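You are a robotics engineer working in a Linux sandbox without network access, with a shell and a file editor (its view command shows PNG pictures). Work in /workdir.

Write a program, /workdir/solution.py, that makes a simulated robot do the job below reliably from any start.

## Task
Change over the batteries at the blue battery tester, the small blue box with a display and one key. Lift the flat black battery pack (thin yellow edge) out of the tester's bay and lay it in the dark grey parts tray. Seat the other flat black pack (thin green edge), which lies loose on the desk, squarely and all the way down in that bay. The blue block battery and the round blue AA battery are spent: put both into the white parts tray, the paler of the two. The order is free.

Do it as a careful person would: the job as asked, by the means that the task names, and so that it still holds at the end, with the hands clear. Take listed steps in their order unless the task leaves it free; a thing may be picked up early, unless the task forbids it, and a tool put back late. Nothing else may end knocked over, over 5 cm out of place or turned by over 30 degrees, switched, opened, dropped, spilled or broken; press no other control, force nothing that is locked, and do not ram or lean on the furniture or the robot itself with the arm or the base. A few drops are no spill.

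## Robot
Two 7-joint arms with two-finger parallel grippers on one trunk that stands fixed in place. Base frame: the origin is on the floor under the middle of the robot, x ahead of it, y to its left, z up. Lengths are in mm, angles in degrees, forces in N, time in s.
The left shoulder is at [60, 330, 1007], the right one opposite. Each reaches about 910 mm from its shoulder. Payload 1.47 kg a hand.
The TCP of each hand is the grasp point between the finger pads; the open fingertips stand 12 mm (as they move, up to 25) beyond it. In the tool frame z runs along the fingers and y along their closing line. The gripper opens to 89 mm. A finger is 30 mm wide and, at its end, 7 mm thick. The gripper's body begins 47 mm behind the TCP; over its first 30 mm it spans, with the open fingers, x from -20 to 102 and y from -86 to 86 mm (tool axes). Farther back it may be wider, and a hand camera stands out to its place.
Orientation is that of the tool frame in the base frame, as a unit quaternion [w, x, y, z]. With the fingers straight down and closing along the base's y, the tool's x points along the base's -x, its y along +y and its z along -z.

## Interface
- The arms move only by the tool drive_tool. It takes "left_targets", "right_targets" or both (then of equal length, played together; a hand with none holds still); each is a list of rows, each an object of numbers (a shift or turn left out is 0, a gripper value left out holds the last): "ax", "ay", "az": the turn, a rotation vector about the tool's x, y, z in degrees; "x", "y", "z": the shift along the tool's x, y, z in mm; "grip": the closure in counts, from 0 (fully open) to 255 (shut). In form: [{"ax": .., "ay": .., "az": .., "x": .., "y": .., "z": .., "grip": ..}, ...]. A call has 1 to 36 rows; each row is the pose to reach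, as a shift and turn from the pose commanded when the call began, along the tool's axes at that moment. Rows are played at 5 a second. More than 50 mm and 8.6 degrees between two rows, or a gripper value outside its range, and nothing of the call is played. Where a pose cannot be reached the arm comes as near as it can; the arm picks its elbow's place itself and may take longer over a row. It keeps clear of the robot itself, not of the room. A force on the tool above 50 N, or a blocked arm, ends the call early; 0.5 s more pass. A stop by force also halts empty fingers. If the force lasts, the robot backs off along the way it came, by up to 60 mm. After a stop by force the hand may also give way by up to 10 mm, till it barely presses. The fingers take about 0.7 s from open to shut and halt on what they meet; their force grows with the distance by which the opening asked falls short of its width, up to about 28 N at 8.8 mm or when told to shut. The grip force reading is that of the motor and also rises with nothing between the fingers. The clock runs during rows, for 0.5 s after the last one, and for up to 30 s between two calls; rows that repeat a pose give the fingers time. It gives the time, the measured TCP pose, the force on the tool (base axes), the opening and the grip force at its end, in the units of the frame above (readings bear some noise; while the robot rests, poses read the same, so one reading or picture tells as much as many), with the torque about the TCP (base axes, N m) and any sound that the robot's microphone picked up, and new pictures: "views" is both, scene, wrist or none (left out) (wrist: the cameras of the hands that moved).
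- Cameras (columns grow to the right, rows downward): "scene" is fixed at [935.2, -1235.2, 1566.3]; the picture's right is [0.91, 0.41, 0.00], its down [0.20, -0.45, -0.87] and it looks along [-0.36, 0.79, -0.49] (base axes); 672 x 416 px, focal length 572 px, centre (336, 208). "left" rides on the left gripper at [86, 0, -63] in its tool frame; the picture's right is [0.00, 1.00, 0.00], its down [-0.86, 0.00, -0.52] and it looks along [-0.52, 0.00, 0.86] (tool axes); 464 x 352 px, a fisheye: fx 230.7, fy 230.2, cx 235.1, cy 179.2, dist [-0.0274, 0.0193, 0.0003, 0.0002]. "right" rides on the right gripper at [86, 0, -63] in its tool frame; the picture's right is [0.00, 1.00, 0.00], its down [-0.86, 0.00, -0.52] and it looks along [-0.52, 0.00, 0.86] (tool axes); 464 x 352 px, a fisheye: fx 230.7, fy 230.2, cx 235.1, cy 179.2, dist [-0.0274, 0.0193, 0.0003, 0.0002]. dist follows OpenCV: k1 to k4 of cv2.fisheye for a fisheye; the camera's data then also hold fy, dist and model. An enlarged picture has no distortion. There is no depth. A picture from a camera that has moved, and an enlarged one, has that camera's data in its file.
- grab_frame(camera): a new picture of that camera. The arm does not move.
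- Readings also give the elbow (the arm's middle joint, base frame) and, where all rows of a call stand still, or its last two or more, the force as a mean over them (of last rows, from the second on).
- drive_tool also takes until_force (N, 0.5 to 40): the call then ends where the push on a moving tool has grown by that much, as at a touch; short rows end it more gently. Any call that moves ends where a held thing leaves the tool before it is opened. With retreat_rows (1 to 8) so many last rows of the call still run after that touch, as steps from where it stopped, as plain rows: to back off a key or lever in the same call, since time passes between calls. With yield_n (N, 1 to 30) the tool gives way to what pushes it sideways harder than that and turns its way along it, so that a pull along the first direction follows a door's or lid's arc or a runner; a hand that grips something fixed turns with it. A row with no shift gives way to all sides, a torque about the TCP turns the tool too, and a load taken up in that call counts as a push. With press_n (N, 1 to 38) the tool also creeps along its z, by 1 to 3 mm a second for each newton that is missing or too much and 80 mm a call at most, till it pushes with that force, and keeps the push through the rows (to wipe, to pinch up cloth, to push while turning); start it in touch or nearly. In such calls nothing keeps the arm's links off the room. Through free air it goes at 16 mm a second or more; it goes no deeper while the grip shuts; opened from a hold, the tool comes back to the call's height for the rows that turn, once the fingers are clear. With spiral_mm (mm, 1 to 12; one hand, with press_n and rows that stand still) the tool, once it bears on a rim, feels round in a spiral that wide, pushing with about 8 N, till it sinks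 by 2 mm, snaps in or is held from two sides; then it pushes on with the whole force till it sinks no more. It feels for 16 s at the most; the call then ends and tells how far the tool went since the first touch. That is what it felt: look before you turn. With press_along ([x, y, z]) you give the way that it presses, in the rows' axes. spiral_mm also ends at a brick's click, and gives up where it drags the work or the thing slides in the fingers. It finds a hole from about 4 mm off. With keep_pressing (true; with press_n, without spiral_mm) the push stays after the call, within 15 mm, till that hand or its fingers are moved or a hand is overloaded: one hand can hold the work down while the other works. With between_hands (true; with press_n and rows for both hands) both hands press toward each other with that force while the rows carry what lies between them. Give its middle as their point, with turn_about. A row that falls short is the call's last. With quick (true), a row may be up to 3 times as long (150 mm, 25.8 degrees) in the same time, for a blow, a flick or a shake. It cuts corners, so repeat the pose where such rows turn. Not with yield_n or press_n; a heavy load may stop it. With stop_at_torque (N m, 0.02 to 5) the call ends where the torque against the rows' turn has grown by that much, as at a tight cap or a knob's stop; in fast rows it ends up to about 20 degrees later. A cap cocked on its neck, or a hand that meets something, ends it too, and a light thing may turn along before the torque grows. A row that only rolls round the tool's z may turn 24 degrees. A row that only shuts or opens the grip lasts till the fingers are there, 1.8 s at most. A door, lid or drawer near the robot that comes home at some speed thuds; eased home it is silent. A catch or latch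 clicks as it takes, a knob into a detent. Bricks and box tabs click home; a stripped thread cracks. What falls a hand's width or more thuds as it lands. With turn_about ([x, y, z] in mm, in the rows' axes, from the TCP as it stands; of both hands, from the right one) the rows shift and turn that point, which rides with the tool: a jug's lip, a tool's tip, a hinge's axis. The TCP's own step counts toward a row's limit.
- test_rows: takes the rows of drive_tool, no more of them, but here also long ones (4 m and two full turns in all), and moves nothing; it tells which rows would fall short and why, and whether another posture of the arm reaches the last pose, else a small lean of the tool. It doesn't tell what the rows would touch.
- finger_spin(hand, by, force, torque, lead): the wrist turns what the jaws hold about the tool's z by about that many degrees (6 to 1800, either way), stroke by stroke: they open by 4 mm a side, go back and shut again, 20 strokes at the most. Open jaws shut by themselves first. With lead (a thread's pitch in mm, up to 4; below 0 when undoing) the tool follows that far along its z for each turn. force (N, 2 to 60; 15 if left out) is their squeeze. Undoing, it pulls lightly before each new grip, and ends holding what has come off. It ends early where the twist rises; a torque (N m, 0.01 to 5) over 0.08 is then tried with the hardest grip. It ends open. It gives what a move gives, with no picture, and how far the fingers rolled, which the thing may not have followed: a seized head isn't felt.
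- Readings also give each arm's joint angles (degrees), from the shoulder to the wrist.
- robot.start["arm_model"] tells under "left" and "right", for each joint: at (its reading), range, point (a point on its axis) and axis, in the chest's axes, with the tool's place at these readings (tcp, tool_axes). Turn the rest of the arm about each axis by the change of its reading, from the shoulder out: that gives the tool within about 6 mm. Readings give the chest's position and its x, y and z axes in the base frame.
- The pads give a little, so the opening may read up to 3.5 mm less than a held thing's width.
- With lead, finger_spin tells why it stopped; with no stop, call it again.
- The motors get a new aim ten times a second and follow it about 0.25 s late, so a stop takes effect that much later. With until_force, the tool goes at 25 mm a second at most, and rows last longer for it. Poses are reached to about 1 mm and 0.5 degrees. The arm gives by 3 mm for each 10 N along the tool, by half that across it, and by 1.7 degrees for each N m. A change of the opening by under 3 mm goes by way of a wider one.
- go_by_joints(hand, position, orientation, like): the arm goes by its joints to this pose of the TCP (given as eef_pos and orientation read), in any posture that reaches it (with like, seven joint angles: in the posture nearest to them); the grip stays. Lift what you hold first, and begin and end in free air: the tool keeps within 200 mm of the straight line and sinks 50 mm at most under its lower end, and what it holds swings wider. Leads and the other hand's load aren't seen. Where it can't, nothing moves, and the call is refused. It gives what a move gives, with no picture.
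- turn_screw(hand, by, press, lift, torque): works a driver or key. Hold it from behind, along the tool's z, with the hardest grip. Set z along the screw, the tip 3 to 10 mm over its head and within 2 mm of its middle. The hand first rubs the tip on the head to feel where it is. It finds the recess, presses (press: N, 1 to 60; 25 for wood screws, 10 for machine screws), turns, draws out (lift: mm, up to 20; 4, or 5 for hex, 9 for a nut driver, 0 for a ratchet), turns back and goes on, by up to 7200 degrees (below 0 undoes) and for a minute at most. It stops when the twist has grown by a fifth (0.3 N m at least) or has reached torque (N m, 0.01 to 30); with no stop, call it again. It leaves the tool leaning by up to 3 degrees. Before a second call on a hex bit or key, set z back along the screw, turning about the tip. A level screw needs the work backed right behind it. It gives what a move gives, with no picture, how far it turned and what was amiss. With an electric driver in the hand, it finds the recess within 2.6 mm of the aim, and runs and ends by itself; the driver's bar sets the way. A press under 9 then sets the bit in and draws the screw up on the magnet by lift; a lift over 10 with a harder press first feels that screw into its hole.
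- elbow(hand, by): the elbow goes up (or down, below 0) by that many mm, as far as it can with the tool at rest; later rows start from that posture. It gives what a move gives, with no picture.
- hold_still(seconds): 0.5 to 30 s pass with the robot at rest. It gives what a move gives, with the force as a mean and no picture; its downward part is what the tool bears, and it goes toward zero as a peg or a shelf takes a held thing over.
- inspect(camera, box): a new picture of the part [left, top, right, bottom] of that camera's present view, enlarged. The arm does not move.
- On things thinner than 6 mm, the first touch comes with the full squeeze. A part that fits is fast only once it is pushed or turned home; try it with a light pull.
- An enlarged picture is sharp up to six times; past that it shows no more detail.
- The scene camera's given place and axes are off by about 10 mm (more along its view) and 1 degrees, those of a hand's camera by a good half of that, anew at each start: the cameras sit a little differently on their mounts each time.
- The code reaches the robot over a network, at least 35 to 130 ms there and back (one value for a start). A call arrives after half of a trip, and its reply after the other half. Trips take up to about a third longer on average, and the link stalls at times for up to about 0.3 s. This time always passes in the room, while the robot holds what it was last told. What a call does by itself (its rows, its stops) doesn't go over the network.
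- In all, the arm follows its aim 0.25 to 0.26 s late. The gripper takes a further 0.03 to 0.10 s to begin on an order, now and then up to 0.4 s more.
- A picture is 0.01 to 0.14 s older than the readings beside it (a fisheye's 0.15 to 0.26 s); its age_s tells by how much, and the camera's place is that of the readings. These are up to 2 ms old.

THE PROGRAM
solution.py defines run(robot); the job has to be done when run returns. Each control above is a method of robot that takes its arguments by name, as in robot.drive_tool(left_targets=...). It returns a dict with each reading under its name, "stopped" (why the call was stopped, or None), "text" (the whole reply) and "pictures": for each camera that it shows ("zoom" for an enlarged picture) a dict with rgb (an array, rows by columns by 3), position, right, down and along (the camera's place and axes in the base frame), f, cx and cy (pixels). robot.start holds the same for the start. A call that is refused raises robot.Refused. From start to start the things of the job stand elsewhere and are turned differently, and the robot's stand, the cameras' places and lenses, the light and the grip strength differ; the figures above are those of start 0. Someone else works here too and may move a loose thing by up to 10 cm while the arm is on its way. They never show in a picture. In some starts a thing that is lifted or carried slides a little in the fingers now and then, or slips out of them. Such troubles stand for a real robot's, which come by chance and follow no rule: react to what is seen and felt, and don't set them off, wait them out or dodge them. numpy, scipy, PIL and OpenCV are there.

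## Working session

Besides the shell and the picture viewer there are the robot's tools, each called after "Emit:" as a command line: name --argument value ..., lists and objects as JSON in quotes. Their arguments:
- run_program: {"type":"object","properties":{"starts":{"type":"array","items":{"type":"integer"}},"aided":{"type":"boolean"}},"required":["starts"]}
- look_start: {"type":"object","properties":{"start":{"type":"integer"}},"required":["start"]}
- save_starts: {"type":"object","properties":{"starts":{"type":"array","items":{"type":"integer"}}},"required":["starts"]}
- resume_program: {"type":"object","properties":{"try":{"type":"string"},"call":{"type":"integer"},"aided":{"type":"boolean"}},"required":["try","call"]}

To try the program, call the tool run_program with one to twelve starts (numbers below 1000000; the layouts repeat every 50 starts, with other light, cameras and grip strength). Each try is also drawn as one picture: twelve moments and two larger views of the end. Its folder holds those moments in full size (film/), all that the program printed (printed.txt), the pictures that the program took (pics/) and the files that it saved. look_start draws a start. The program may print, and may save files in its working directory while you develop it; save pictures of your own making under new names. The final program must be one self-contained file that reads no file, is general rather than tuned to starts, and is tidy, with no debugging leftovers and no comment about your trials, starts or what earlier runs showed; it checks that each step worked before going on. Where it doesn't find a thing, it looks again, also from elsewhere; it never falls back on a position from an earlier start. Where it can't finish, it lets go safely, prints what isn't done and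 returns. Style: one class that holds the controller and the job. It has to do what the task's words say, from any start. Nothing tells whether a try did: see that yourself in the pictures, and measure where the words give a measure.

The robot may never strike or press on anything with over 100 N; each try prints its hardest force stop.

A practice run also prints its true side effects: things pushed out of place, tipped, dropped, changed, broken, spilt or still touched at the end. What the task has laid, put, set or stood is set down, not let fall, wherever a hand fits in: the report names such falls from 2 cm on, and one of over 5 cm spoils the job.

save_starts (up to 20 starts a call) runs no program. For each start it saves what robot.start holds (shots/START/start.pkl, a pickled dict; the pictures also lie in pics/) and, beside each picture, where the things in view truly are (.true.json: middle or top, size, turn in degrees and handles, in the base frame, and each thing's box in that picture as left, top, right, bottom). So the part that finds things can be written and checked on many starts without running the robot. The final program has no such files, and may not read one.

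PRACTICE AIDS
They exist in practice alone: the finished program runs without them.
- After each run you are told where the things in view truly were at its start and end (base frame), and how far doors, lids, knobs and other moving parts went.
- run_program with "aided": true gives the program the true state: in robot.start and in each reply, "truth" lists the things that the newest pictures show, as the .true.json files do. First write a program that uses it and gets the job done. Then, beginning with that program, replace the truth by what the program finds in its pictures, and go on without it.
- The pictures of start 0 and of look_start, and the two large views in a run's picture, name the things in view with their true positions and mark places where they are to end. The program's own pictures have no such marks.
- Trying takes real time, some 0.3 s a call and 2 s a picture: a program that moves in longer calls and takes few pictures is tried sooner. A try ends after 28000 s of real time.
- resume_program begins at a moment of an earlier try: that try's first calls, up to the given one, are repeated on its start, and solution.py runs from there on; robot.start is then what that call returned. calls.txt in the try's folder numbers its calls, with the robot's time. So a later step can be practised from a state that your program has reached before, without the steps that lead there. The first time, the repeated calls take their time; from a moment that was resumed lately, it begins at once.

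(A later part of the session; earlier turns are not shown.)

```bash
cd /workdir && cat part_vision.py part_find.py
```

```text
    def project(self, view, points):
        seen = self.apply(np.linalg.inv(view["camera"]), points)
        return view["centre"] + view["f"] * seen[..., :2] / np.maximum(seen[..., 2:], 1.0)

    def unhidden(self, view):
        """Which pixels are covered neither by the gripper nor by what it holds."""
        clear = np.ones(view["rgb"].shape[:2], np.uint8)
        clear[max(0, int(view["centre"][1] + 0.6 * view["f"])):] = 0
        half, tip = view["opening"] / 2, self.fingertip(view["opening"])
        solids = [(view["tool"], (-width, width), (side * (half - inward), side * (half + outward)), span)
                  for side in (1, -1)
                  for width, inward, outward, span in ((16.5, 1.5, 9, (-20, tip + 1.5)), (17, 1.5, 16, (-20, tip - 14)),
                                                       (21, 6, 36, (-40, tip - 38)))]
        if view["holding"]:
            name, in_hand, _ = view["holding"]
            length, width, height = SIZE[name]
            solids.append((view["tool"] @ in_hand, (-length / 2 - 3, length / 2 + 3),
                           (-width / 2 - 2, width / 2 + 2), (-height - 2, 2)))
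        for frame, *spans in solids:
            corners = np.stack(np.meshgrid(*spans), -1).reshape(-1, 3)
            outline = np.clip(self.project(view, self.apply(frame, corners)), -20000, 20000)
            cv2.fillConvexPoly(clear, cv2.convexHull(outline.astype(np.int32)), 0)
        return clear

    def flatten(self, view, plane, half, pitch):
        """The picture as it lies on a plane (rows along its x, columns along its y), and where it is valid."""
        count = np.round(np.broadcast_to(half, 2) / pitch).astype(int)
        x, y = np.meshgrid(*(np.arange(-n, n + 1) * pitch for n in count), indexing="ij")
        pixels = self.project(view, self.apply(plane, np.dstack([x, y, 0 * x]))).astype(np.float32)
        shrink = pitch * view["f"] / np.linalg.norm(plane[:3, 3] - view["camera"][:3, 3])
        rgb = cv2.GaussianBlur(view["rgb"].astype(np.float32), (0, 0), max(0.3, 0.4 * shrink))
        return (cv2.remap(rgb, pixels, None, cv2.INTER_LINEAR, borderMode=cv2.BORDER_REPLICATE),
                cv2.remap(self.unhidden(view), pixels, None, cv2.INTER_NEAREST))

    @staticmethod
    def on_plane(cells, shape, pitch):
        """The place on its plane of each (row, column) of a flattened picture."""
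        cells = np.atleast_2d(cells)
        return np.column_stack([(cells - (np.array(shape[:2]) - 1) / 2) * pitch, np.zeros(len(cells))])

    @staticmethod
    def detail(rgb):
        """The fine pattern of a picture, free of its brightness and of soft shadows."""
        grey = np.sqrt(rgb.mean(axis=2) + 4)
        return cv2.GaussianBlur(grey, (0, 0), 0.8) - cv2.GaussianBlur(grey, (0, 0), 6)

    @staticmethod
    def landmarks(detail, valid, count):
        """Cells of a pattern that can be recognised again."""
        inner = cv2.erode(valid, np.ones((2 * PATCH + 1,) * 2), borderValue=0)
        corners = cv2.goodFeaturesToTrack(detail, count, 0.002, PATCH, mask=inner, blockSize=7)
        return np.zeros((0, 2), int) if corners is None else corners[:, 0, ::-1].astype(int)

    @staticmethod
    def follow(detail, cells, other, valid, radius, least=0.75):
        """Where the patches round these cells lie in the other pattern, which may have a wider margin; else nan."""
        margin = (np.array(other.shape) - detail.shape) // 2
        inner = cv2.erode(valid, np.ones((2 * PATCH + 1,) * 2), borderValue=0)
        found = np.full((len(cells), 2), np.nan)
        for index, (row, column) in enumerate(cells):
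            patch = detail[row - PATCH:row + PATCH + 1, column - PATCH:column + PATCH + 1]
            top, left = np.maximum((row, column) + margin - PATCH - radius, 0)
            bottom, right = (row, column) + margin + PATCH + radius + 1
            fit = cv2.matchTemplate(other[top:bottom, left:right], patch, cv2.TM_CCOEFF_NORMED)
            r, c = np.unravel_index(fit.argmax(), fit.shape)
            inside = 0 < r < fit.shape[0] - 1 and 0 < c < fit.shape[1] - 1
            if inside and fit[r, c] > least and inner[top + r + PATCH, left + c + PATCH]:
                before, after = fit[(r - 1, r), (c, c - 1)], fit[(r + 1, r), (c, c + 1)]
                shift = 0.5 * (before - after) / np.minimum(before + after - 2 * fit[r, c], -1e-6)
                found[index] = (top + r + PATCH, left + c + PATCH) + shift
        return found

    # ---------------------------------------------------------------- calibration

    def calibrate(self, hand):
        """Measures how a hand's camera sits, the desk's height and the desk's colour in that camera."""
        for x, y in CALIBRATION_SPOTS:
            centre, views = np.array([x, y * SIDE[hand], self.desk]), []
            try:
                for aim, distance, yaw, lean in CALIBRATION_VIEWS:
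                    self.reach_out(hand, self.viewpoint(centre + aim, distance, yaw - 18 * SIDE[hand], lean))
                    views.append(self.look(hand, centre, 110))
            except self.troubles as trouble:
                print(f"Calibrating the {hand} camera: {trouble}")
                continue
            fit = self.fit_mount(views, centre)
            if fit is not None:
                self.mount_error[hand], desk = fit
                self.desk += (desk - self.desk) / len(self.mount_error)
                front = self.level(590, 100 * SIDE[hand], self.desk)
                view = self.look(self.go_over(front[:3, 3], 380, hands=[hand]), front[:3, 3], 240)
                rgb, valid = self.flatten(view, front, (80, 220), 2.0)
                self.desk_tint[hand] = np.median(self.tints(rgb)[valid > 0], axis=0)
                return
        raise RuntimeError(f"the {hand} camera finds no marks on the desk")

    def fit_mount(self, views, centre):
        """The camera's error on its mount and the desk's height, from marks seen in several views."""
        error, desk, pitch = np.zeros(6), centre[2], 0.5
        for radius in (40, 14):
            plane = self.level(centre[0], centre[1], desk)
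            views = [dict(view, camera=view["given"] @ self.pose(error[:3], error[3:])) for view in views]
            flats = [self.flatten(view, plane, 130, pitch) for view in views]
            details = [self.detail(rgb) for rgb, _ in flats]
            cells = self.landmarks(details[0], flats[0][1], 400)
            rays = []
            for view, detail, (_, valid) in zip(views, details, flats):
                found = self.follow(details[0], cells, detail, valid, radius)
                seen = self.apply(np.linalg.inv(view["camera"]) @ plane, self.on_plane(found, detail.shape, pitch))
                rays.append(seen / np.linalg.norm(seen, axis=1, keepdims=True))
            rays = np.array(rays)
            rays = rays[:, np.isfinite(rays[..., 0]).sum(axis=0) >= len(views) - 2]
            for limit in (3.0, 1.0, 0.5):
                if rays.shape[1] < 25:
                    return None
                error = least_squares(lambda e: np.r_[self.triangulate(views, rays, e)[1].ravel(), 0.01 * e],
                                      error, loss="cauchy", f_scale=limit / 3, max_nfev=30).x
                marks, misses = self.triangulate(views, rays, error)
                good = np.linalg.norm(misses, axis=2).max(axis=0) < limit
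                rays, heights = rays[:, good], marks[good, 2]
            if len(heights) < 25:
                return None
            alike = np.abs(heights[:, None] - heights) < 1.0
            crowd = alike.sum(axis=1)
            floor = heights[crowd >= 0.3 * crowd.max()].min()
            desk = np.median(heights[(heights > floor - 1) & (heights < floor + 3)])
        return self.pose(error[:3], error[3:]), desk

    def triangulate(self, views, rays, error):
        """The marks nearest to their rays (views by marks by 3), and how far each ray misses, as seen from 200 mm."""
        cameras = np.array([view["given"] for view in views]) @ self.pose(error[:3], error[3:])
        seen = np.isfinite(rays[..., :1, None])
        along = np.einsum("vij,vmj->vmi", cameras[:, :3, :3], np.nan_to_num(rays))
        across = (np.eye(3) - along[..., None] * along[..., None, :]) * seen
        origins = cameras[:, None, :3, 3]
        marks = np.linalg.solve(across.sum(axis=0), (across @ origins[..., None]).sum(axis=0))[..., 0]
        offsets = marks - origins
        return marks, 200 * (across @ offsets[..., None])[..., 0] / np.linalg.norm(offsets, axis=2, keepdims=True)

    # ---------------------------------------------------------------- finding things by their outline

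    @staticmethod
    def tints(rgb):
        """Redness, blueness and lightness, as logarithms."""
        red, green, blue = np.moveaxis(np.log(rgb + 6), -1, 0)
        return np.stack([red - green, blue - red, (red + green + blue) / 3], -1)

    def colour_maps(self, view, plane, half, pitch):
        """Maps on a plane, from 0 to 1, of how blue, grey or black it is beside the pink desk; nan where hidden."""
        rgb, valid = self.flatten(view, plane, half, pitch)
        redness, blueness, lightness = np.moveaxis(self.tints(rgb) - self.desk_tint[view["hand"]], -1, 0)
        bare = (valid > 0) & (np.abs(redness) < 0.06) & (np.abs(blueness) < 0.15)
        if bare.mean() > 0.1:
            redness, blueness = redness - np.median(redness[bare]), blueness - np.median(blueness[bare])
        not_yellow = np.clip((cv2.GaussianBlur(blueness + redness, (0, 0), 1 / pitch) + 0.055) / 0.035, 0, 1)
        not_blue = np.clip((0.9 - blueness) / 0.3, 0, 1)
        blue = np.clip((blueness - 0.3) / 0.4, 0, 1)
        grey = np.clip((-0.02 - redness) / 0.11, 0, 1) * not_blue * not_yellow
        darkness = np.percentile(lightness, 75) - lightness
        black = np.maximum(darkness - 0.2, 0) / 0.3 * np.clip((0.02 - redness) / 0.06, 0, 1) * not_blue
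        _, blobs, boxes, _ = cv2.connectedComponentsWithStats((blue > 0.3).astype(np.uint8))
        small = boxes[:, 2:4].max(axis=1) * pitch < 85
        small[0] = True
        maps = {"blue": blue, "small blue": blue * small[blobs], "grey": grey, "black": black, "lightness": lightness}
        return {key: np.where(valid > 0, values, np.nan).astype(np.float32) for key, values in maps.items()}

    @staticmethod
    def sample(values, points, places, pitch):
        """The values at points (of a thing) with the thing at each of the places (x, y, yaw); 0 is the map's middle."""
        cos, sin = np.cos(np.radians(places[:, 2:])), np.sin(np.radians(places[:, 2:]))
        rows = (places[:, :1] + cos * points[..., 0] - sin * points[..., 1]) / pitch + (values.shape[0] - 1) / 2
        columns = (places[:, 1:2] + sin * points[..., 0] + cos * points[..., 1]) / pitch + (values.shape[1] - 1) / 2
        return cv2.remap(values, columns.astype(np.float32), rows.astype(np.float32), cv2.INTER_LINEAR,
                         borderValue=float("nan"))

    def likeness(self, maps, pitch, name, places, eye, gaps):
        """How well the outline of a thing fits at each place, up to 1. The eye is where the camera stands."""
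        colour, length, width, shift, wall, marks = OUTLINE[name]
        turn = np.radians(places[:, 2])
        offset = eye[:2] - places[:, :2]
        to_eye = np.column_stack([offset[:, 0] * np.cos(turn) + offset[:, 1] * np.sin(turn),
                                  offset[:, 1] * np.cos(turn) - offset[:, 0] * np.sin(turn)])[:, None]
        spread = np.linspace(-0.38, 0.38, 2 * len(gaps) + 2)[:, None]
        contrasts, shares = [], []
        for normal in np.array([(1, 0), (-1, 0), (0, 1), (0, -1)]):
            edge = (shift, 0) + (normal / 2 + spread * normal[::-1]) * (length, width)
            facing = ((to_eye - edge) @ normal > 0)[..., None]
            edge = edge + facing * (to_eye - edge) * wall / (wall + eye[2])
            steps = np.hstack([self.sample(maps[colour], edge - gap * normal, places, pitch)
                               - self.sample(maps[colour], edge + gap * normal, places, pitch) for gap in gaps])
            shares.append(np.isfinite(steps).mean(axis=1))
            contrasts.append(np.nan_to_num(steps).clip(-1, 1).mean(axis=1))
        contrasts, shares = np.array(contrasts), np.array(shares)
        seen = shares.sum(axis=0)
        score = contrasts.sum(axis=0) / np.maximum(seen, 2.0)
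        weakest = np.where(shares > 0.3, contrasts / np.maximum(shares, 0.3), 1).min(axis=0)
        score = 0.75 * score + 0.25 * np.minimum(weakest, score)
        for mark_colour, wanted, weight, points in marks:
            wrong = np.abs(self.sample(maps[mark_colour], np.array(points, float), places, pitch).clip(0, 1) - wanted)
            score -= weight * np.nan_to_num(wrong, nan=0.3).mean(axis=1)
        return score

    def outlines(self, view, name, centre, reach):
        """The fits of a thing's outline within reach of the centre, as (score, pose), the best first.

        The wider the search, the better a fit has to be; in the widest the trays are told apart by their shade.
        """
        colour, length, width, _, wall, _ = OUTLINE[name]
        top = self.desk + SIZE[name][2]
        plane = self.level(centre[0], centre[1], top if wall else top - SIZE[name][2] / 2)
        pitch, stride = (1.0 if reach > 60 else 0.5), min(width / 5, 5.0)
        maps = self.colour_maps(view, plane, reach + length / 2 + 25, pitch)
        eye = view["camera"][:3, 3] - plane[:3, 3]
        cover = cv2.blur(np.nan_to_num(maps[colour], nan=0.3), (int(width / pitch),) * 2)
        cells = np.argwhere(cover > 0.35)
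        spots = self.on_plane(cells[(cells % round(stride / pitch) == 0).all(axis=1)], cover.shape, pitch)[:, :2]
        spots = spots[np.abs(spots).max(axis=1) <= reach]
        if not len(spots):
            return []
        period = 360 if name in ("tester", "AA battery") else 180
        places = [np.column_stack([spots, np.full(len(spots), yaw)]) for yaw in range(0, period, 10)]
        scores = np.concatenate([self.likeness(maps, pitch, name, some, eye, (stride,)) for some in places])
        places = np.vstack(places)
        around = np.stack(np.meshgrid(*[np.arange(-2, 3.0)] * 3), -1).reshape(-1, 3) * (stride / 2, stride / 2, 4)
        fits = []
        for _ in range(10):
            if scores.max() < 0.25:
                break
            place = places[scores.argmax()]
            turned = np.abs(self.wrap((places[:, 2] - place[2]) * 360 / period)) * period / 360
            scores[(np.linalg.norm(places[:, :2] - place[:2], axis=1) < 0.6 * width) & (turned < 35)] = 0
            for scale in (1, 0.5, 0.5, 0.25, 0.12, 0.06):
                tried = place + around * scale
                fit = self.likeness(maps, pitch, name, tried, eye, (0.8, 2.0, 4.0))
                place = tried[fit > fit.max() - 0.002].mean(axis=0)
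            score = self.likeness(maps, pitch, name, place[None], eye, (2.5, 4.0))[0]
            if score > (0.5 if reach > 30 else 0.35) and (reach < 200 or self.shade_fits(maps, pitch, name, place)):
                fits.append((score, self.level(centre[0] + place[0], centre[1] + place[1], top, place[2])))
        fits.sort(key=lambda fit: -fit[0])
        return [fit for rank, fit in enumerate(fits)
                if all(self.apart(fit[1], better) > width for _, better in fits[:rank])]

    def shade_fits(self, maps, pitch, name, place):
        """Whether the thing there is as light, beside its surroundings, as the named one is."""
        if name not in SHADE:
            return True
        half = np.array(SIZE[name][:2]) / 2
        grid = np.stack(np.meshgrid(*[np.linspace(-1, 1, 9)] * 2), -1).reshape(-1, 2)
        border = grid[np.abs(grid).max(axis=1) == 1]
        inside, outside = (self.sample(maps["lightness"], points, place[None], pitch)[0]
                           for points in (grid * (half - 8), border * (half + 14)))
        if np.isnan(inside).all() or np.isnan(outside).all():
            return False
        darkest, lightest = SHADE[name]
        return darkest < np.nanpercentile(inside, 70) - np.nanmedian(outside) < lightest

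    # ---------------------------------------------------------------- finding things by their print

    def learn(self, name, view, pose, size, pitch, blanks=()):
        """Keeps the print on a flat face, but for blanks (middle, size), to know it again."""
        half = np.array(size[:2]) / 2 + 3
        rgb, valid = self.flatten(view, pose, half, pitch)
        points = self.on_plane(np.argwhere(valid >= 0), valid.shape, pitch).reshape(*valid.shape, 3)
        valid = valid * (self.outside(np.eye(4), size, points) < -0.8)
        for middle, blank in blanks:
            valid = valid * (self.outside(self.pose(middle), blank, points) > 0)
        detail = self.detail(rgb)
        self.prints[name] = {"half": half, "pitch": pitch, "detail": detail,
                             "cells": self.landmarks(detail, valid, 90), "keys": self.keys(detail, valid, pitch)}

    def keys(self, detail, valid, pitch):
        """Places and descriptions of a pattern's features that are known again at any turn."""
        grey = np.clip(128 + 45 * detail, 0, 255).astype(np.uint8)
        points, descriptions = cv2.SIFT_create(4000, contrastThreshold=0.02).detectAndCompute(grey, valid)
        cells = np.array([point.pt[::-1] for point in points]).reshape(-1, 2)
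        return self.on_plane(cells, detail.shape, pitch)[:, :2], descriptions

    def recognise(self, view, name, centre, reach):
        """The poses of all faces with this print within reach of the centre."""
        known = self.prints[name]
        plane, pitch = self.level(*centre), max(known["pitch"], 0.25)
        rgb, valid = self.flatten(view, plane, reach + known["half"].max(), pitch)
        places, descriptions = self.keys(self.detail(rgb), valid, pitch)
        if len(places) < 10:
            return []
        pairs = cv2.BFMatcher().knnMatch(descriptions, known["keys"][1], k=2)
        pairs = np.array([(best.trainIdx, best.queryIdx) for best, next_best in pairs
                          if best.distance < 0.8 * next_best.distance]).reshape(-1, 2)
        poses = []
        for _ in range(3):
            if len(pairs) < 6:
                break
            fit, used = cv2.estimateAffinePartial2D(known["keys"][0][pairs[:, 0]], places[pairs[:, 1]],
                                                    ransacReprojThreshold=1.5, maxIters=5000)
            if fit is None or used.sum() < 6:
                break
            pairs = pairs[used[:, 0] == 0]
            scale, eye = np.hypot(*fit[:, 0]), view["camera"][:3, 3]
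            if 0.75 < scale < 1.3:
                middle = eye + (self.apply(plane, (*fit[:, 2], 0)) - eye) / scale
                poses.append(self.track(view, name, self.level(*middle, self.yaw_of(fit))))
        return [pose for pose in poses if pose is not None]

    def track(self, view, name, pose):
        """The exact pose of a printed face that lies within 5 mm of this pose, or None. The panel stays level."""
        known = self.prints[name]
        pitch, free = known["pitch"], [0, 1, 2, 5] if name == "panel" else list(range(6))
        marks = self.on_plane(known["cells"], known["detail"].shape, pitch)

        def moved(change):
            full = np.zeros(6)
            full[free] = change
            return pose @ self.pose(full[:3], full[3:])

        def residuals(change, points, pixels):
            size = np.linalg.norm(pose[:3, 3] - view["camera"][:3, 3]) / view["f"]
            off = self.project(view, self.apply(moved(change), points)) - pixels
            return np.r_[size * off.ravel(), 0.005 * change]

        for radius in (5.0, 2.0, 1.0):
            rgb, valid = self.flatten(view, pose, known["half"] + 6, pitch)
            found = self.follow(known["detail"], known["cells"], self.detail(rgb), valid, int(radius / pitch), 0.65)
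            good = np.isfinite(found[:, 0])
            if good.sum() < 10:
                return None
            pixels = self.project(view, self.apply(pose, self.on_plane(found[good], valid.shape, pitch)))
            fit = least_squares(residuals, np.zeros(len(free)), args=(marks[good], pixels), loss="cauchy",
                                f_scale=radius / 6)
            pose = moved(fit.x)
        misses = np.linalg.norm(fit.fun[:-len(free)].reshape(-1, 2), axis=1)
        return pose if (misses < 0.25).sum() >= max(10, 0.5 * len(misses)) else None

    def is_pack(self, view, name, pose):
        """Whether the pack there is the named one: by its stripe's warmth or, where that is hidden, by elimination."""
        stripe, label = (np.median(self.tints(self.flatten(view, pose @ self.pose((x, 0, 0)), (0.5, 20), 0.5)[0]),
                                   axis=(0, 1)) for x in (STRIPE_X, 0))
        warmth = (stripe - label) @ (2, -1, 0)
        if abs(warmth) < 0.35:
            return not self.taken(name, pose)
        return (warmth > 0) == (name == "yellow pack")

    def read_print(self, view, name, expected, reach):
        """The exact pose of the tester or a pack, if the view shows its print within reach of where it is expected."""
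        pose = self.track(view, PRINT[name], expected)
        poses = [pose] if pose is not None else self.recognise(view, PRINT[name], expected[:3, 3], reach)
        return next((pose for pose in poses if name == "tester" or self.is_pack(view, name, pose)), None)
```

```bash
cd /workdir && cat part_job.py
```

```text
    # ---------------------------------------------------------------- keeping track of the things

    def taken(self, name, pose):
        """Whether another thing of the same colour is known to lie there."""
        return any(other != name and OUTLINE[other][0] == OUTLINE[name][0]
                   and self.outside(known, SIZE[other], pose[:3, 3]) < 2 for other, known in self.things.items())

    def locate(self, view, name, reach, exactly=True):
        """Notes where the thing is if the view shows it within reach of its last place; tells whether it does."""
        expected, pose = self.things[name], None
        if PRINT.get(name) in self.prints:
            pose = self.read_print(view, name, expected, reach)
            if pose is None and exactly and name != "yellow pack":
                return False
        if pose is None:
            fits = self.outlines(view, name, expected[:2, 3], reach)
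            poses = [pose for _, pose in fits if not self.taken(name, pose)]
            if not poses:
                return False
            pose = poses[0]
            if name not in ("tester", "AA battery") and pose[:2, 0] @ expected[:2, 0] < 0:
                pose = pose @ self.pose(turn=(0, 0, 180))
        self.things[name] = self.level(*pose[:3, 3], self.yaw_of(pose)) if self.tilt_of(pose) < 4 else pose
        return True

    def examine(self, name, skew=0.0):
        """Looks closely at the thing and its neighbours; returns the last view, or None if it is not there."""
        expected = self.things[name]
        hand = self.go_over(expected[:3, 3], 210, skew)
        view = self.look(hand, expected[:3, 3], 170)
        for other, pose in self.things.items():
            if other != name and self.apart(pose, expected) < 120:
                self.locate(view, other, 15, exactly=False)
        if self.locate(view, name, 15, exactly=False) or self.locate(view, name, 120, exactly=False):
            centre = self.things[name][:3, 3]
            if self.apart(self.things[name], expected) > 30:
                hand = self.go_over(centre, 210, skew)
            view = self.look(hand, centre, max(SIZE[name]) / 2 + 28)
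            if self.locate(view, name, 20):
                return view
        return None

    def survey(self, names, stations):
        """Looks over the desk from high up; returns the places where each thing may be, the likeliest first."""
        sightings = {name: [] for name in names}
        for x, y in stations:
            view = self.look(self.go_over((x, y, self.desk), 400), (x, y, self.desk), 240)
            for name in names:
                sightings[name] += self.outlines(view, name, (x, y), 240)
        return {name: [pose for _, pose in sorted(fits, key=lambda fit: -fit[0])] for name, fits in sightings.items()}

    def guesses(self, name):
        """Where to look for the thing, and from which side: at its last place, then all over the desk."""
        if name in self.things:
            known = self.things[name]
            yield from ((known, skew) for skew in (0, 50, -50))
        for stations in SURVEYS:
            poses = [pose for pose in self.survey([name], stations)[name] if not self.taken(name, pose)]
            yield from ((pose, 0) for pose in poses[:3])

    def find(self, name):
        """Looks for the thing till it is seen from close by; returns that view."""
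        for guess, skew in self.guesses(name):
            self.things[name] = guess
            view = self.examine(name, skew)
            if view is not None:
                return view
        self.things.pop(name, None)
        raise RuntimeError(f"the {name} is nowhere to be seen")

    def take_stock(self):
        """Finds all things roughly, and learns the prints of the tester and of the pack that sits in its bay."""
        sightings = self.survey([name for name in SIZE if name != "yellow pack"], SURVEYS[0])
        if sightings["tester"]:
            self.things["tester"] = sightings["tester"][0]
        view = self.find("tester")
        tester = self.things["tester"]
        self.things["yellow pack"] = tester @ self.seat_in_tester
        self.learn("panel", view, tester, SIZE["tester"], 0.25, [((BAY_X, 0, 0), (42, 60)), (KEY, KEY_SIZE)])
        self.learn("label", view, self.things["yellow pack"], SIZE["yellow pack"], 0.2)
        for name, poses in sightings.items():
            poses = [pose for pose in poses if not self.taken(name, pose)]
            if poses:
                self.things.setdefault(name, poses[0])

    def free_spots(self, name):
        """Places near the thing where a fresh picture shows bare desk all round, the nearest first."""
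        pose, pitch = self.things[name], 2.0
        middle = self.level(*(pose[:2, 3] + (600, 0)) / 2, self.desk)
        view = self.look(self.go_over(middle[:3, 3], 380), middle[:3, 3], 240)
        rgb, valid = self.flatten(view, middle, 220, pitch)
        redness, blueness, _ = np.moveaxis(self.tints(cv2.blur(rgb, (3, 3))) - self.desk_tint[view["hand"]], -1, 0)
        points = self.apply(middle, self.on_plane(np.argwhere(valid >= 0), valid.shape, pitch)).reshape(rgb.shape)
        bare = (np.abs(redness) < 0.07) & (np.abs(redness + blueness) < 0.06) & (valid > 0)
        bare = cv2.medianBlur((bare | (self.outside(pose, SIZE[name], points) < 10)).astype(np.uint8), 3)
        free = pitch * cv2.distanceTransform(np.pad(bare, 1), cv2.DIST_L2, 5)[1:-1, 1:-1]
        spots = points[::10, ::10][free[::10, ::10] > max(SIZE[name]) / 2 + 22]
        return sorted(spots + (0, 0, SIZE[name][2]), key=lambda spot: np.linalg.norm(spot - pose[:3, 3]))

    # ---------------------------------------------------------------- planning

    def grasps(self, name):
        """All ways to hold the thing, with the patch where the pads touch it over its middle."""
        length, width, _ = SIZE[name]
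        depth, grasps = GRIP_DEPTH[name], []
        for turn, span, cost in ((0, width, 0), (180, width, 0), (90, length, 3), (270, length, 3)):
            cost += 2 * self.failed_grips.count((name, span))
            for lean in range(0, 43, 3):
                cos, tan = np.cos(np.radians(lean)), np.tan(np.radians(lean)) + 1e-6
                back = -depth / 2 * tan
                front = min(back + 30 / cos, depth / 2 / tan)
                tool = self.downward(0, lean)
                corner = self.apply(tool, (-15, 0, self.fingertip(span)))
                tool = self.pose(turn=(0, 0, turn)) @ self.pose((-(back + front) / 2, 0, -depth) - corner) @ tool
                grasps += [{"hand": hand, "tool": tool, "span": span, "cost": cost + lean / 10} for hand in SIDE]
        return grasps

    def in_bay(self, pose):
        return "tester" in self.things and self.alike(pose, self.things["tester"] @ self.seat_in_tester, 3, 4)

    def room(self, name, pose, grasp, placing):
        """The least gap between the other things and the opened fingers, and the thing too when placing it."""
        half, tip = (grasp["span"] + PLAY) / 2, self.fingertip(grasp["span"])
        x, side, outer, up = np.meshgrid(np.linspace(-15, 15, 5), (-1, 1), (0, 1), (0, 5, 10, 15, 20))
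        points = self.apply(grasp["tool"], np.stack([x, side * (half + outer * (7 + up / 5)), tip - up], -1))
        points = points.reshape(-1, 3)
        if placing:
            base = np.stack(np.meshgrid(np.linspace(-0.5, 0.5, 9), np.linspace(-0.5, 0.5, 9), -1), -1)
            points = np.vstack([points, base.reshape(-1, 3) * SIZE[name]])
        points, gaps = self.apply(pose, points), [99.0]
        for other, place in self.things.items():
            size = SIZE[other]
            if other == name or self.apart(place, pose) > 150:
                continue
            if other == "tester" and self.outside(place, size, pose[:3, 3]) < 0:
                place, size = place @ self.pose(KEY), KEY_SIZE
            gap = self.outside(place, size, points[points[:, 2] < place[2, 3] + 1])
            gaps += list(np.maximum(gap, -TRAY_WALL - gap) if "tray" in other else gap)
        return min(gaps)

    def effort(self, name, pose, grasp, placing=False):
        """How awkward it is to hold the thing so at this pose; inf where the arm cannot or there is no room.

        In the bay a pack is held by its short sides only, clear of the key and with the panel in the camera's view.
        """
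        tool = pose @ grasp["tool"]
        strain = self.strain(grasp["hand"], tool)
        if strain < np.inf:
            strain = max(strain, self.strain(grasp["hand"], self.raised(tool, HOVER)))
        if strain == np.inf or (abs(self.yaw_of(grasp["tool"])) > 45 and self.in_bay(pose)):
            return np.inf
        room = self.room(name, pose, grasp, placing)
        return strain + max(7 - room, 0) / 2 if room > 1 else np.inf

    def usable(self, name, pose, grasps):
        """The grasps that can take the thing at this pose, the effort added to their cost."""
        rated = [dict(grasp, cost=grasp["cost"] + self.effort(name, pose, grasp)) for grasp in grasps]
        return [grasp for grasp in rated if grasp["cost"] < np.inf]

    def places(self, name):
        """The poses in which the thing may end."""
        goal = self.things[GOAL[name]]
        if GOAL[name] == "tester":
            return [goal @ self.seat_in_tester]
        top = SIZE[name][2] + TRAY_FLOOR - SIZE[GOAL[name]][2]
        return [goal @ self.level(slot, 0, top, yaw + skew)
                for slot in SLOTS[name] for yaw in (90, 270) for skew in (0, -12, 12, -22, 22)]

    def aloft(self, name, pose):
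        """The pose of a thing at the height where it is carried."""
        return self.raised(pose, self.desk + CARRY_HEIGHT + SIZE[name][2] - pose[2, 3])

    def plan(self, name, start, grasps, places):
        """The easiest grasp and place such that the arm can carry the thing there from the start, or None."""
        options = [(grasp["cost"] + self.effort(name, place, grasp, placing=True) + self.apart(start, place) / 100,
                    grasp, place) for grasp in grasps for place in places]
        options = sorted((option for option in options if option[0] < np.inf), key=lambda option: option[0])
        for _, grasp, place in options[:40]:
            if self.route(grasp["hand"], *(self.aloft(name, pose) @ grasp["tool"] for pose in (start, place))):
                return grasp, place
        return None

    def detour(self, name):
        """A grasp and a free place on the desk from which a second grasp can take the thing to its goal."""
        start, grasps, places = self.things[name], self.grasps(name), self.places(name)
        first = self.usable(name, start, grasps)
        second = [grasp for grasp in grasps
                  if any(self.effort(name, place, grasp, placing=True) < np.inf for place in places)]
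        for spot in self.free_spots(name)[:120] if first and second else []:
            stops = [self.level(*spot, yaw) for yaw in range(0, 360, 20)]
            stops = [stop for stop in stops if any(self.effort(name, stop, grasp) < 0.7 for grasp in second[::2])]
            plan = self.plan(name, start, first, stops)
            if plan and self.plan(name, plan[1], self.usable(name, plan[1], second), places):
                return plan
        raise RuntimeError("no grip takes it to its place")

    # ---------------------------------------------------------------- handling

    def held(self, hand):
        """The pose of what the hand holds."""
        return self.tool(hand) @ self.holding[hand][1]

    def grips(self, hand):
        return -5 < self.opening(hand) - self.holding[hand][2] < 3

    def check_grip(self, hand):
        if not self.grips(hand):
            raise RuntimeError("it is not between the fingers")

    def finger_depth(self, hand, pose, opening):
        """How far the fingertips, at this opening, reach below the top of a thing at this pose."""
        corners = [(x, y * (opening / 2 + 7), self.fingertip(opening)) for x in (-15, 15) for y in (-1, 1)]
        return -self.apply(np.linalg.inv(pose) @ self.tool(hand), corners)[:, 2].min()

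    def approach(self, name, grasp):
        """Brings the hand over the thing and looks again, since it may have been moved meanwhile."""
        hand, expected = grasp["hand"], self.things[name]
        hover = self.raised(expected @ grasp["tool"], HOVER)
        self.reach_out(hand, self.within_reach(hand, self.raised(hover, self.desk + FREE_HEIGHT - hover[2, 3])))
        self.move(hand, hover)
        view = self.look(hand, expected[:3, 3], 55)
        if not self.locate(view, name, 15) or not self.alike(self.things[name], expected, 7, 8):
            raise RuntimeError("it is no longer where it was")
        if name not in PRINT:
            self.things[name] = expected    # an outline is measured better from straight above

    def pick(self, name, grasp):
        """Lowers the opened fingers round the thing, no deeper than they feel room, and grips it."""
        hand, span, pose, depth = grasp["hand"], grasp["span"], self.things[name], GRIP_DEPTH[name]
        self.move(hand, self.raised(pose @ grasp["tool"], HOVER - 10), span + PLAY)
        if self.lower(hand, depth + 1 - self.finger_depth(hand, pose, span + PLAY)):
            depth = min(depth, self.finger_depth(hand, pose, span + PLAY) + 0.6)
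        if depth < 0.45 * GRIP_DEPTH[name]:
            self.failed_grips.append((name, span))
            raise RuntimeError("the fingers met something beside it")
        self.move(hand, self.raised(pose @ grasp["tool"], GRIP_DEPTH[name] - depth))
        self.set_fingers(hand, 0)
        if name not in PRINT and self.opening(hand) > SIZE[name][2] - 4:
            span = min(span, self.opening(hand))    # it may lie on another side than it seems to
        self.holding[hand] = (name, np.linalg.inv(self.tool(hand)) @ pose, span)
        if not self.grips(hand):
            self.failed_grips.append((name, grasp["span"]))
            raise RuntimeError("the fingers have missed it")

    def carry(self, hand, place):
        """Lifts the held thing and takes it, low over the desk, to above this place."""
        name, in_hand, _ = self.holding[hand]
        lifted, end = (self.aloft(name, pose) @ np.linalg.inv(in_hand) for pose in (self.held(hand), place))
        self.move(hand, lifted, stride=5.0)
        route = self.route(hand, lifted, end)
        if route is None:
            raise RuntimeError("the arm has no way there")
        self.travel(hand, route)
        self.check_grip(hand)

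    def let_go(self, hand):
        """Opens the fingers a little, notes where the thing should be, and lifts them clear of it."""
        name, _, span = self.holding[hand]
        pose = self.held(hand)
        top = pose[2, 3] if self.grips(hand) else self.desk + SIZE[name][2]
        self.things[name], self.holding[hand] = self.level(*pose[:2, 3], top, self.yaw_of(pose)), None
        self.set_fingers(hand, max(span, self.opening(hand)) + PLAY)
        self.drive(hand, self.line(self.aim[hand], self.raised(self.aim[hand], 20), 5))

    def lay(self, hand, place):
        """Lowers the held thing till it rests at the height of this place, and lets go."""
        self.lower(hand, self.held(hand)[2, 3] - place[2, 3] + 4)
        self.check_grip(hand)
        if self.held(hand)[2, 3] - place[2, 3] > 8:
            raise RuntimeError("something is in the way below it")
        self.let_go(hand)

    def lay_in_tray(self, hand, place):
        """Looks again for the tray, follows it if it has been moved, and lays the held thing into it."""
        name, in_hand, span = self.holding[hand]
        tray, grasp = GOAL[name], {"hand": hand, "tool": np.linalg.inv(in_hand), "span": span, "cost": 0}
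        for _ in range(3):
            expected = self.things[tray]
            if self.locate(self.look(hand, expected[:3, 3], 100), tray, 12) \
                    and self.alike(self.things[tray], expected, 8, 6):
                self.things[tray] = expected
                return self.lay(hand, place)
            if not self.locate(self.look(hand, expected[:3, 3], 220), tray, 120):
                raise RuntimeError(f"the {tray} is no longer where it was")
            shift = self.things[tray] @ np.linalg.inv(expected)
            for other, pose in self.things.items():
                if other in GOAL and other != name and self.outside(expected, SIZE[tray], pose[:3, 3]) < 0:
                    self.things[other] = shift @ pose
            plan = self.plan(name, self.held(hand), [grasp], self.places(name))
            if plan is None:
                break
            place = plan[1]
            self.carry(hand, place)
        raise RuntimeError(f"the {tray} has been moved")

    def see_held_pack(self, hand):
        """The held pack's pose and its seat, from one picture, so that the camera's errors cancel."""
        name, _, span = self.holding[hand]
        self.check_grip(hand)
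        view = dict(self.look(hand, self.apply(self.things["tester"], (BAY_X, 0, 0)), 60), holding=None)
        pack = self.read_print(view, name, self.held(hand), 20)
        if pack is None:
            raise RuntimeError("it is not to be seen in the hand")
        self.holding[hand] = (name, np.linalg.inv(view["tool"]) @ pack, span)
        if not self.locate(view, "tester", 30):
            raise RuntimeError("the tester is not to be seen")
        return pack, self.things["tester"] @ self.seat_in_tester

    def seat(self, hand):
        """Steers the held pack over the bay by sight, lowers it in, lets go and presses it home."""
        pack, seat = self.see_held_pack(hand)
        for tries in range(8):
            above = self.raised(seat, BAY_DEPTH + 3) @ np.linalg.inv(self.holding[hand][1])
            higher = self.raised(above, 4)
            self.travel(hand, self.line(self.aim[hand], higher, 5) + [above])
            pack, seat = self.see_held_pack(hand)
            if not self.fits_bay(pack, seat, 0.6 + 0.1 * tries):
                continue
            self.lower(hand, pack[2, 3] - seat[2, 3] + 1.5)
            pack, seat = self.see_held_pack(hand)
            fingers_down = self.finger_depth(hand, seat, self.opening(hand)) > self.seat_in_tester[2, 3] - 1.3
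            if self.fits_bay(pack, seat, 1.5) and (fingers_down or pack[2, 3] - seat[2, 3] < BAY_DEPTH - 2):
                self.let_go(hand)
                self.set_fingers(hand, 0)
                self.lower(hand, 4 - self.finger_depth(hand, seat, 0), force=4.0)
                return
            self.move(hand, self.raised(self.aim[hand], 8), stride=3.0)
        raise RuntimeError("it does not go into the bay")

    def fits_bay(self, pack, seat, tolerance):
        """Whether the pack is level and none of its corners is farther than this beside its place in the bay."""
        corners = np.array([(x, y, 0) for x in (-0.5, 0.5) for y in (-0.5, 0.5)]) * SIZE["green pack"]
        miss = self.apply(np.linalg.inv(seat) @ pack, corners) - corners
        return np.abs(miss[:, :2]).max() < tolerance and self.tilt_of(pack) < 3

    def recover(self):
        """After a failed step: sets a held thing down where it came from, or else where it is."""
        for hand in SIDE:
            if self.holding[hand]:
                name = self.holding[hand][0]
                try:
                    self.check_grip(hand)
                    self.carry(hand, self.things[name])
                except self.troubles:
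                    pass
                if self.grips(hand):
                    drop = self.held(hand)[2, 3] - SIZE[name][2] - self.desk + 4
                    self.lower(hand, drop, slowly=drop)
                self.let_go(hand)

    # ---------------------------------------------------------------- the job

    def is_home(self, name):
        """Finds the thing and its goal, and tells whether it lies in it as it should."""
        goal = GOAL[name]
        self.find(goal)
        view = self.find(name)
        if goal == "tester":
            if self.apart(self.things[name], self.things[goal]) > 40:
                return False
            pack, tester = (self.read_print(view, part, self.things[part], 10) for part in (name, goal))
            return pack is not None and tester is not None and self.alike(pack, tester @ self.seat_in_tester, 1.6, 2.5)
        _, length, width, middle, _, _ = OUTLINE[name]
        corners = [(middle + x * length, y * width, 0) for x in (-0.5, 0.5) for y in (-0.5, 0.5)]
        return self.outside(self.things[goal], SIZE[goal], self.apply(self.things[name], corners)).max() < 2 - TRAY_WALL

    def transfer(self, name):
        """Takes the thing to its goal or, where no single grip does that, to a place from which one does."""
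        start = self.things[name]
        direct = self.plan(name, start, self.usable(name, start, self.grasps(name)), self.places(name))
        grasp, place = direct or self.detour(name)
        hand = grasp["hand"]
        self.approach(name, grasp)
        self.pick(name, grasp)
        self.carry(hand, place)
        if not direct:
            self.lay(hand, place)
        elif GOAL[name] == "tester":
            self.seat(hand)
        else:
            self.lay_in_tray(hand, place)

    def bring_home(self, name):
        """Works on one thing till it is seen in its place; returns how many tries that took, or None if it is not."""
        for tries in range(7):
            try:
                if self.is_home(name):
                    return tries
                if name == "green pack" and self.outside(self.things["tester"], SIZE["tester"],
                                                         self.things.get("yellow pack", np.eye(4))[:3, 3]) < 0:
                    return None
                if tries < 6:
                    self.transfer(name)
            except self.troubles as trouble:
                print(f"{name}: {trouble}")
                self.recover()
                if name not in self.things or GOAL[name] not in self.things:
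                    return None
        return None

    def run(self):
        """Goes through the things till one round finds them all in place."""
        undone = list(GOAL)
        try:
            for hand in ("right", "left"):
                self.calibrate(hand)
            self.take_stock()
            for _ in range(3):
                tries = {name: self.bring_home(name) for name in GOAL}
                undone = [name for name in GOAL if tries[name] is None]
                if all(count == 0 for count in tries.values()):
                    break
        except self.troubles as trouble:
            print(f"Giving up: {trouble}")
        for hand in SIDE:
            try:
                self.recover()
                self.park(hand)
            except self.troubles as trouble:
                print(f"The {hand} hand is not parked: {trouble}")
        for name in undone:
            print(f"Not done: the {name} is not seen in the {GOAL[name]}.")
        if not undone:
            print("Done: all four batteries are seen in their places.")


def run(robot):
    BatteryChange(robot).run()
```

```bash
cd /workdir && cat dev_log.py dev_drop.py dev_shift.py ed.py lg.sh off.py t10.py; diff v/part_find_014.py part_find.py
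```

```text
# ---- dev only
import pickle, time, traceback
def run(robot):
    T={}; L=open('log.txt','w'); V=[]
    TN={'tester':'battery tester','grey tray':'grey parts tray','white tray':'white parts tray','green pack':'green-edged battery pack','yellow pack':'yellow-edged battery pack','block battery':'block battery','AA battery':'aa battery'}
    np.set_printoptions(suppress=True,precision=1,linewidth=200)
    st={'n':0,'clock':0,'d':0}
    def say(*a): print(f"{st['n']:3d} {st['clock']:6.1f}"+'  '*st['d'],*a,file=L,flush=True)
    class P:
        start=robot.start; Refused=robot.Refused
        def __getattr__(s,n):
            def f(**k):
                st['n']+=1
                if st['n']>750: raise KeyError('dev cap')
                try: o=getattr(robot,n)(**k)
                except robot.Refused as e: say('REFUSED',n,e); raise
                for t in o.get('truth') or []: T[t['name']]=t
                st['clock']=o.get('clock',st['clock'])
                if o.get('stopped') and 'as much as was asked' not in o['stopped']: say('STOP',o['stopped'])
                if n!='inspect':
                    for key in o:
                        if 'sound' in key: say('SOUND',o[key])
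                return o
            return f
    j=BatteryChange(P())
    def ps(p): return 'None' if p is None else f'{p[:3,3]} yaw {j.yaw_of(p):.1f} tilt {j.tilt_of(p):.1f}'
    def tr(name):
        t=T.get(TN[name])
        return '' if not t else f"true {t.get('centre',t.get('top'))} yaw {t.get('yaw')} tilt {t.get('tilt')} z {t.get('foot_top_z')}"
    def wrapm(n,fmt,pre=False):
        f=getattr(j,n)
        def g(*a,**k):
            t=time.process_time()
            if pre: say(n,*[x for x in a if isinstance(x,str)]); st['d']+=1
            try: r=f(*a,**k)
            except Exception as e:
                if pre: say('->',n,'raised',repr(e))
                raise
            finally:
                if pre: st['d']-=1
            if fmt: say(n,fmt(r,*a,**k),f'[{time.process_time()-t:.1f}s]' if time.process_time()-t>1.5 else '')
            return r
        setattr(j,n,g)
    def gs(p):
        if not p: return 'None'
        g,pl=p; return f"{g['hand']} turn {j.yaw_of(g['tool']):.0f} lean {180-j.tilt_of(g['tool']):.0f} -> {ps(pl)}"
    for n in ('bring_home','transfer','recover','seat','take_stock','find'): wrapm(n,None,True)
    wrapm('fit_mount',lambda r,*a:'None' if r is None else f'{r[0][:3,3]} {j.turn_of(r[0])} desk {r[1]:.2f}')
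    wrapm('locate',lambda r,v,name,reach,exactly=True:f"#{len(V)-1} {v['hand'][0]} {name} {reach} "+(f"{ps(j.things[name])} {tr(name)}" if r else 'NO'))
    wrapm('plan',lambda r,*a:gs(r)); wrapm('detour',lambda r,*a:gs(r),True); wrapm('is_home',lambda r,n:f'{n} {r}')
    wrapm('lower',lambda r,h,d,**k:f"{d:.1f} touched {r} F {j.readings[h+'_wrist_force']} z {j.tool(h)[2,3]:.1f}"+(f' held {ps(j.held(h))}' if j.holding[h] else ''))
    wrapm('pick',lambda r,n,g:f"{n} w {j.opening(g['hand'])} top {j.things[n][2,3]:.1f} depth {j.finger_depth(g['hand'],j.things[n],g['span']):.1f} F {j.readings[g['hand']+'_wrist_force']} q {np.array(j.readings[g['hand']+'_joint angles'])}",True)
    wrapm('carry',lambda r,h,p:f"w {j.opening(h)} q {np.array(j.readings[h+'_joint angles'])}")
    def rel(r,h):
        d=np.linalg.inv(r[1])@r[0]; return f"rel {np.round(d[:3,3],2).tolist()} {np.round(j.turn_of(d),2).tolist()} {tr('green pack')}"
    wrapm('see_held_pack',rel)
    lk=j.look
    def look(*a):
        v=lk(*a); V.append(dict(v,truth=dict(T),things=dict(j.things))); return v
    j.look=look
    if 'extra' in globals(): extra(j,say)
    try: j.run()
    except Exception: traceback.print_exc(file=L); traceback.print_exc()
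    say('end',len(V),'pictures')
    pickle.dump({'views':V,'prints':j.prints,'mount':j.mount_error,'tint':j.desk_tint,'desk':j.desk},open('views.pkl','wb'))

def extra(j,say):
    rng=np.random.default_rng(int(abs(j.robot.start['left_eef_pos'][0])*100)); done=set()
    def drop_at(hand,name,target):
        j.move(hand,j.aloft(name,target)@np.linalg.inv(j.holding[hand][1]))
        say('STAGED DROP',name,j.held(hand)[:3,3]); j.set_fingers(hand,j.holding[hand][2]+6)
        raise RuntimeError('staged drop')
    lt,se=j.lay_in_tray,j.seat
    def lay_in_tray(hand,place):
        name=j.holding[hand][0]
        if name in done: return lt(hand,place)
        done.add(name); tray=j.things[GOAL[name]]; a=j.things[name][:2,3]; b=place[:2,3]; want=rng.uniform(-14,8)
        pts=np.array([[*(b+(a-b)*s),0] for s in np.linspace(0,1,300)]); p=pts[np.argmax(j.outside(tray,SIZE[GOAL[name]],pts)>want)]
        drop_at(hand,name,j.level(p[0],p[1],place[2,3],j.yaw_of(place)+rng.uniform(-15,15)))
    def seat(hand):
        name=j.holding[hand][0]
        if name in done: return se(hand)
        done.add(name); place=j.held(hand); a=j.things[name][:2,3]; b=place[:2,3]
        p=b+(a-b)/np.linalg.norm(a-b)*rng.choice([rng.uniform(3,20),rng.uniform(50,75)])
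        drop_at(hand,name,j.level(p[0],p[1],place[2,3],j.yaw_of(place)+rng.uniform(-10,10)))
    j.lay_in_tray,j.seat=lay_in_tray,seat

def extra(j,say):
    rng=np.random.default_rng(int(abs(j.robot.start['left_eef_pos'][0])*100)); done=set(); tf=j.transfer
    def transfer(name):
        if name not in done:
            done.add(name); goal=GOAL[name]; old=j.things[goal]; d=rng.uniform(15,95); a=rng.uniform(0,2*np.pi)
            if goal=='tester': a=rng.uniform(2,4.3)
            new=j.level(old[0,3]+d*np.cos(a),old[1,3]+d*np.sin(a),old[2,3],j.yaw_of(old)+rng.uniform(-20,20)); j.things[goal]=new
            for o in GOAL:
                if o!=name and o in j.things and j.outside(old,SIZE[goal],j.things[o][:3,3])<0: j.things[o]=new@np.linalg.inv(old)@j.things[o]
            say('STAGED SHIFT',goal,round(d))
        return tf(name)
    j.transfer=transfer
def sub(f,*pairs):
    s=open(f).read()
    for a,b in zip(pairs[::2],pairs[1::2]):
        assert s.count(a)==1,(f,s.count(a),a)
        s=s.replace(a,b)
    open(f,'w').write(s)
def method(f,name,new):
    import re
    s=open(f).read()
    m=re.search(r'(    @staticmethod\n)?    def '+name+r'\(.*?(?=\n    def |\n    @static|\n    # ---|\n\ndef |\Z)',s,re.S)
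    assert m,name
    s=s[:m.start()]+(new.strip('\n')+'\n' if new else '')+s[m.end()+(0 if new else 1):]
    open(f,'w').write(s)
# sh lg.sh RUN FROM TO : condensed log
awk -v a=$2 -v b=$3 '$1>=a && $1<=b' runs/$1*/log.txt | grep -v -E "find |plan None|locate.*(tray|tester) 15 \[" | sed -e 's/ q \[.*//' -e 's/; the commanded.*//' -e 's/  */ /g' | cut -c1-170
import pickle,glob,time,sys,os
import numpy as np,cv2
from mont import mont
np.set_printoptions(suppress=True,linewidth=200,precision=2)
src=''.join(open(f).read() for f in ['part_base.py','part_vision.py','part_find.py','part_job.py'] if os.path.exists(f))
exec(compile(src,'core','exec'))
class Fake:
    Refused=KeyError
    def __init__(s,n=1): s.start=pickle.load(open(f'shots/{n%50}/start.pkl','rb'))
def datasets():
    for f in sorted(glob.glob('runs/00[89]_*/data.pkl')):
        yield int(f.split('start')[1].split('/')[0]),pickle.load(open(f,'rb'))
TN={'tester':'battery tester bay','grey tray':'grey parts tray','white tray':'white parts tray','green pack':'green-edged battery pack','yellow pack':'yellow-edged battery pack','block battery':'block battery','AA battery':'aa battery'}
def true_pose(j,T,name):
    t=T[TN[name]]; c=np.array(t.get('centre',t.get('top')),float); yaw=t['yaw']
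    if name=='tester': return j.level(c[0]-12,c[1],768,yaw+90)
    if 'pack' in name: return j.level(c[0],c[1],c[2]+3.5,yaw+90)
    if 'block' in name: return j.level(c[0],c[1],767.5,yaw+90)
    return j.level(c[0],c[1],750+SIZE[name][2],yaw)
def calibrated():
    C=pickle.load(open('cal.pkl','rb'))
    for n,D in datasets():
        j=BatteryChange(Fake(n))
        for h in ('right','left'): j.mount_error[h]=C[n,h][0]
        j.desk=C[n,'right'][1]; j.desks={h:C[n,h][1] for h in SIDE}
        for v in D['survey']+D['close']+D['cal']['left']+D['cal']['right']: v['camera']=v['given']@j.mount_error[v['hand']]
        for h in SIDE:
            f,ok=j.flatten(D['cal'][h][2],j.level(600,140*SIDE[h],750),(70,110),2); j.desk_tint[h]=np.median(j.tints(f)[ok>0],axis=0)
        yield n,j,D

def err(j,P,Q,name):
    d=np.linalg.inv(Q)@P; y=j.yaw_of(d)
    if name not in('tester','AA battery'): y=(y+90)%180-90
    return np.r_[d[:2,3],y]
def load(run):
    D=pickle.load(open(glob.glob(f'runs/{run}*/views.pkl')[0],'rb')); j=BatteryChange(Fake(1))
    j.prints,j.mount_error,j.desk_tint,j.desk=D['prints'],D['mount'],D['tint'],D['desk']
    return j,D['views']
def shown(j,v,mask=True):
    f=v['rgb'].astype(float); im=np.clip(255*(f/np.percentile(f,99.5))**.7,0,255).astype(np.uint8)[...,::-1].copy()
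    if mask: cv2.drawContours(im,cv2.findContours(j.unhidden(v),cv2.RETR_LIST,cv2.CHAIN_APPROX_NONE)[0],-1,(0,255,0),1)
    return im
from off import *
import glob
# pack outline regression: face-down close views, and survey views
res=[]
for r,name,ks in (('014_start207','yellow pack',[105,106,107,108,110,111,112,113,153,154,155,156,159,160,176,177,182,183]),('014_start212','green pack',[95,96,97,98])):
    j,V=load(r); o=[]
    for k in ks:
        v=V[k]; P=true_pose(j,v['truth'],name)
        f=j.outlines(v,name,P[:2,3]+(8,-6),20)
        o.append('none' if not f else f'{f[0][0]:.2f}:'+','.join(f'{e:.0f}' for e in err(j,f[0][1],P,name)))
    print(r,' '.join(o))
for r in sorted(glob.glob('runs/01[234]_*')):
    j,V=load(r[5:]); c=[]
    for k,s in zip((16,17,18),SURVEYS[0]):
        P=true_pose(j,V[18]['truth'],'green pack'); Y=true_pose(j,V[18]['truth'],'yellow pack')
        c+=[(sc,j.apart(p,P)<8) for sc,p in j.outlines(V[k],'green pack',s,240) if j.apart(p,Y)>20]
    print(r[-3:],'true %.2f false %.2f (%d)'%(max([s for s,t in c if t],default=0),max([s for s,t in c if not t],default=0),sum(not t for s,t in c)),end=' | ')
21,23c21,22
<         shade = np.clip(128 + 40 * lightness, 0, 255).astype(np.uint8)
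<         darkness = (cv2.medianBlur(shade, int(50 / pitch) * 2 + 1) - 128.0) / 40 - lightness
<         black = np.clip((darkness - 0.3) / 0.3, 0, 1) * np.clip((0.02 - redness) / 0.06, 0, 1) * not_blue
---
>         darkness = np.percentile(lightness, 75) - lightness
>         black = np.maximum(darkness - 0.2, 0) / 0.3 * np.clip((0.02 - redness) / 0.06, 0, 1) * not_blue
55c54
<             contrasts.append(np.nan_to_num(steps).mean(axis=1))
---
>             contrasts.append(np.nan_to_num(steps).clip(-1, 1).mean(axis=1))
62c61
<             wrong = np.abs(self.sample(maps[mark_colour], np.array(points, float), places, pitch) - wanted)
---
>             wrong = np.abs(self.sample(maps[mark_colour], np.array(points, float), places, pitch).clip(0, 1) - wanted)
```

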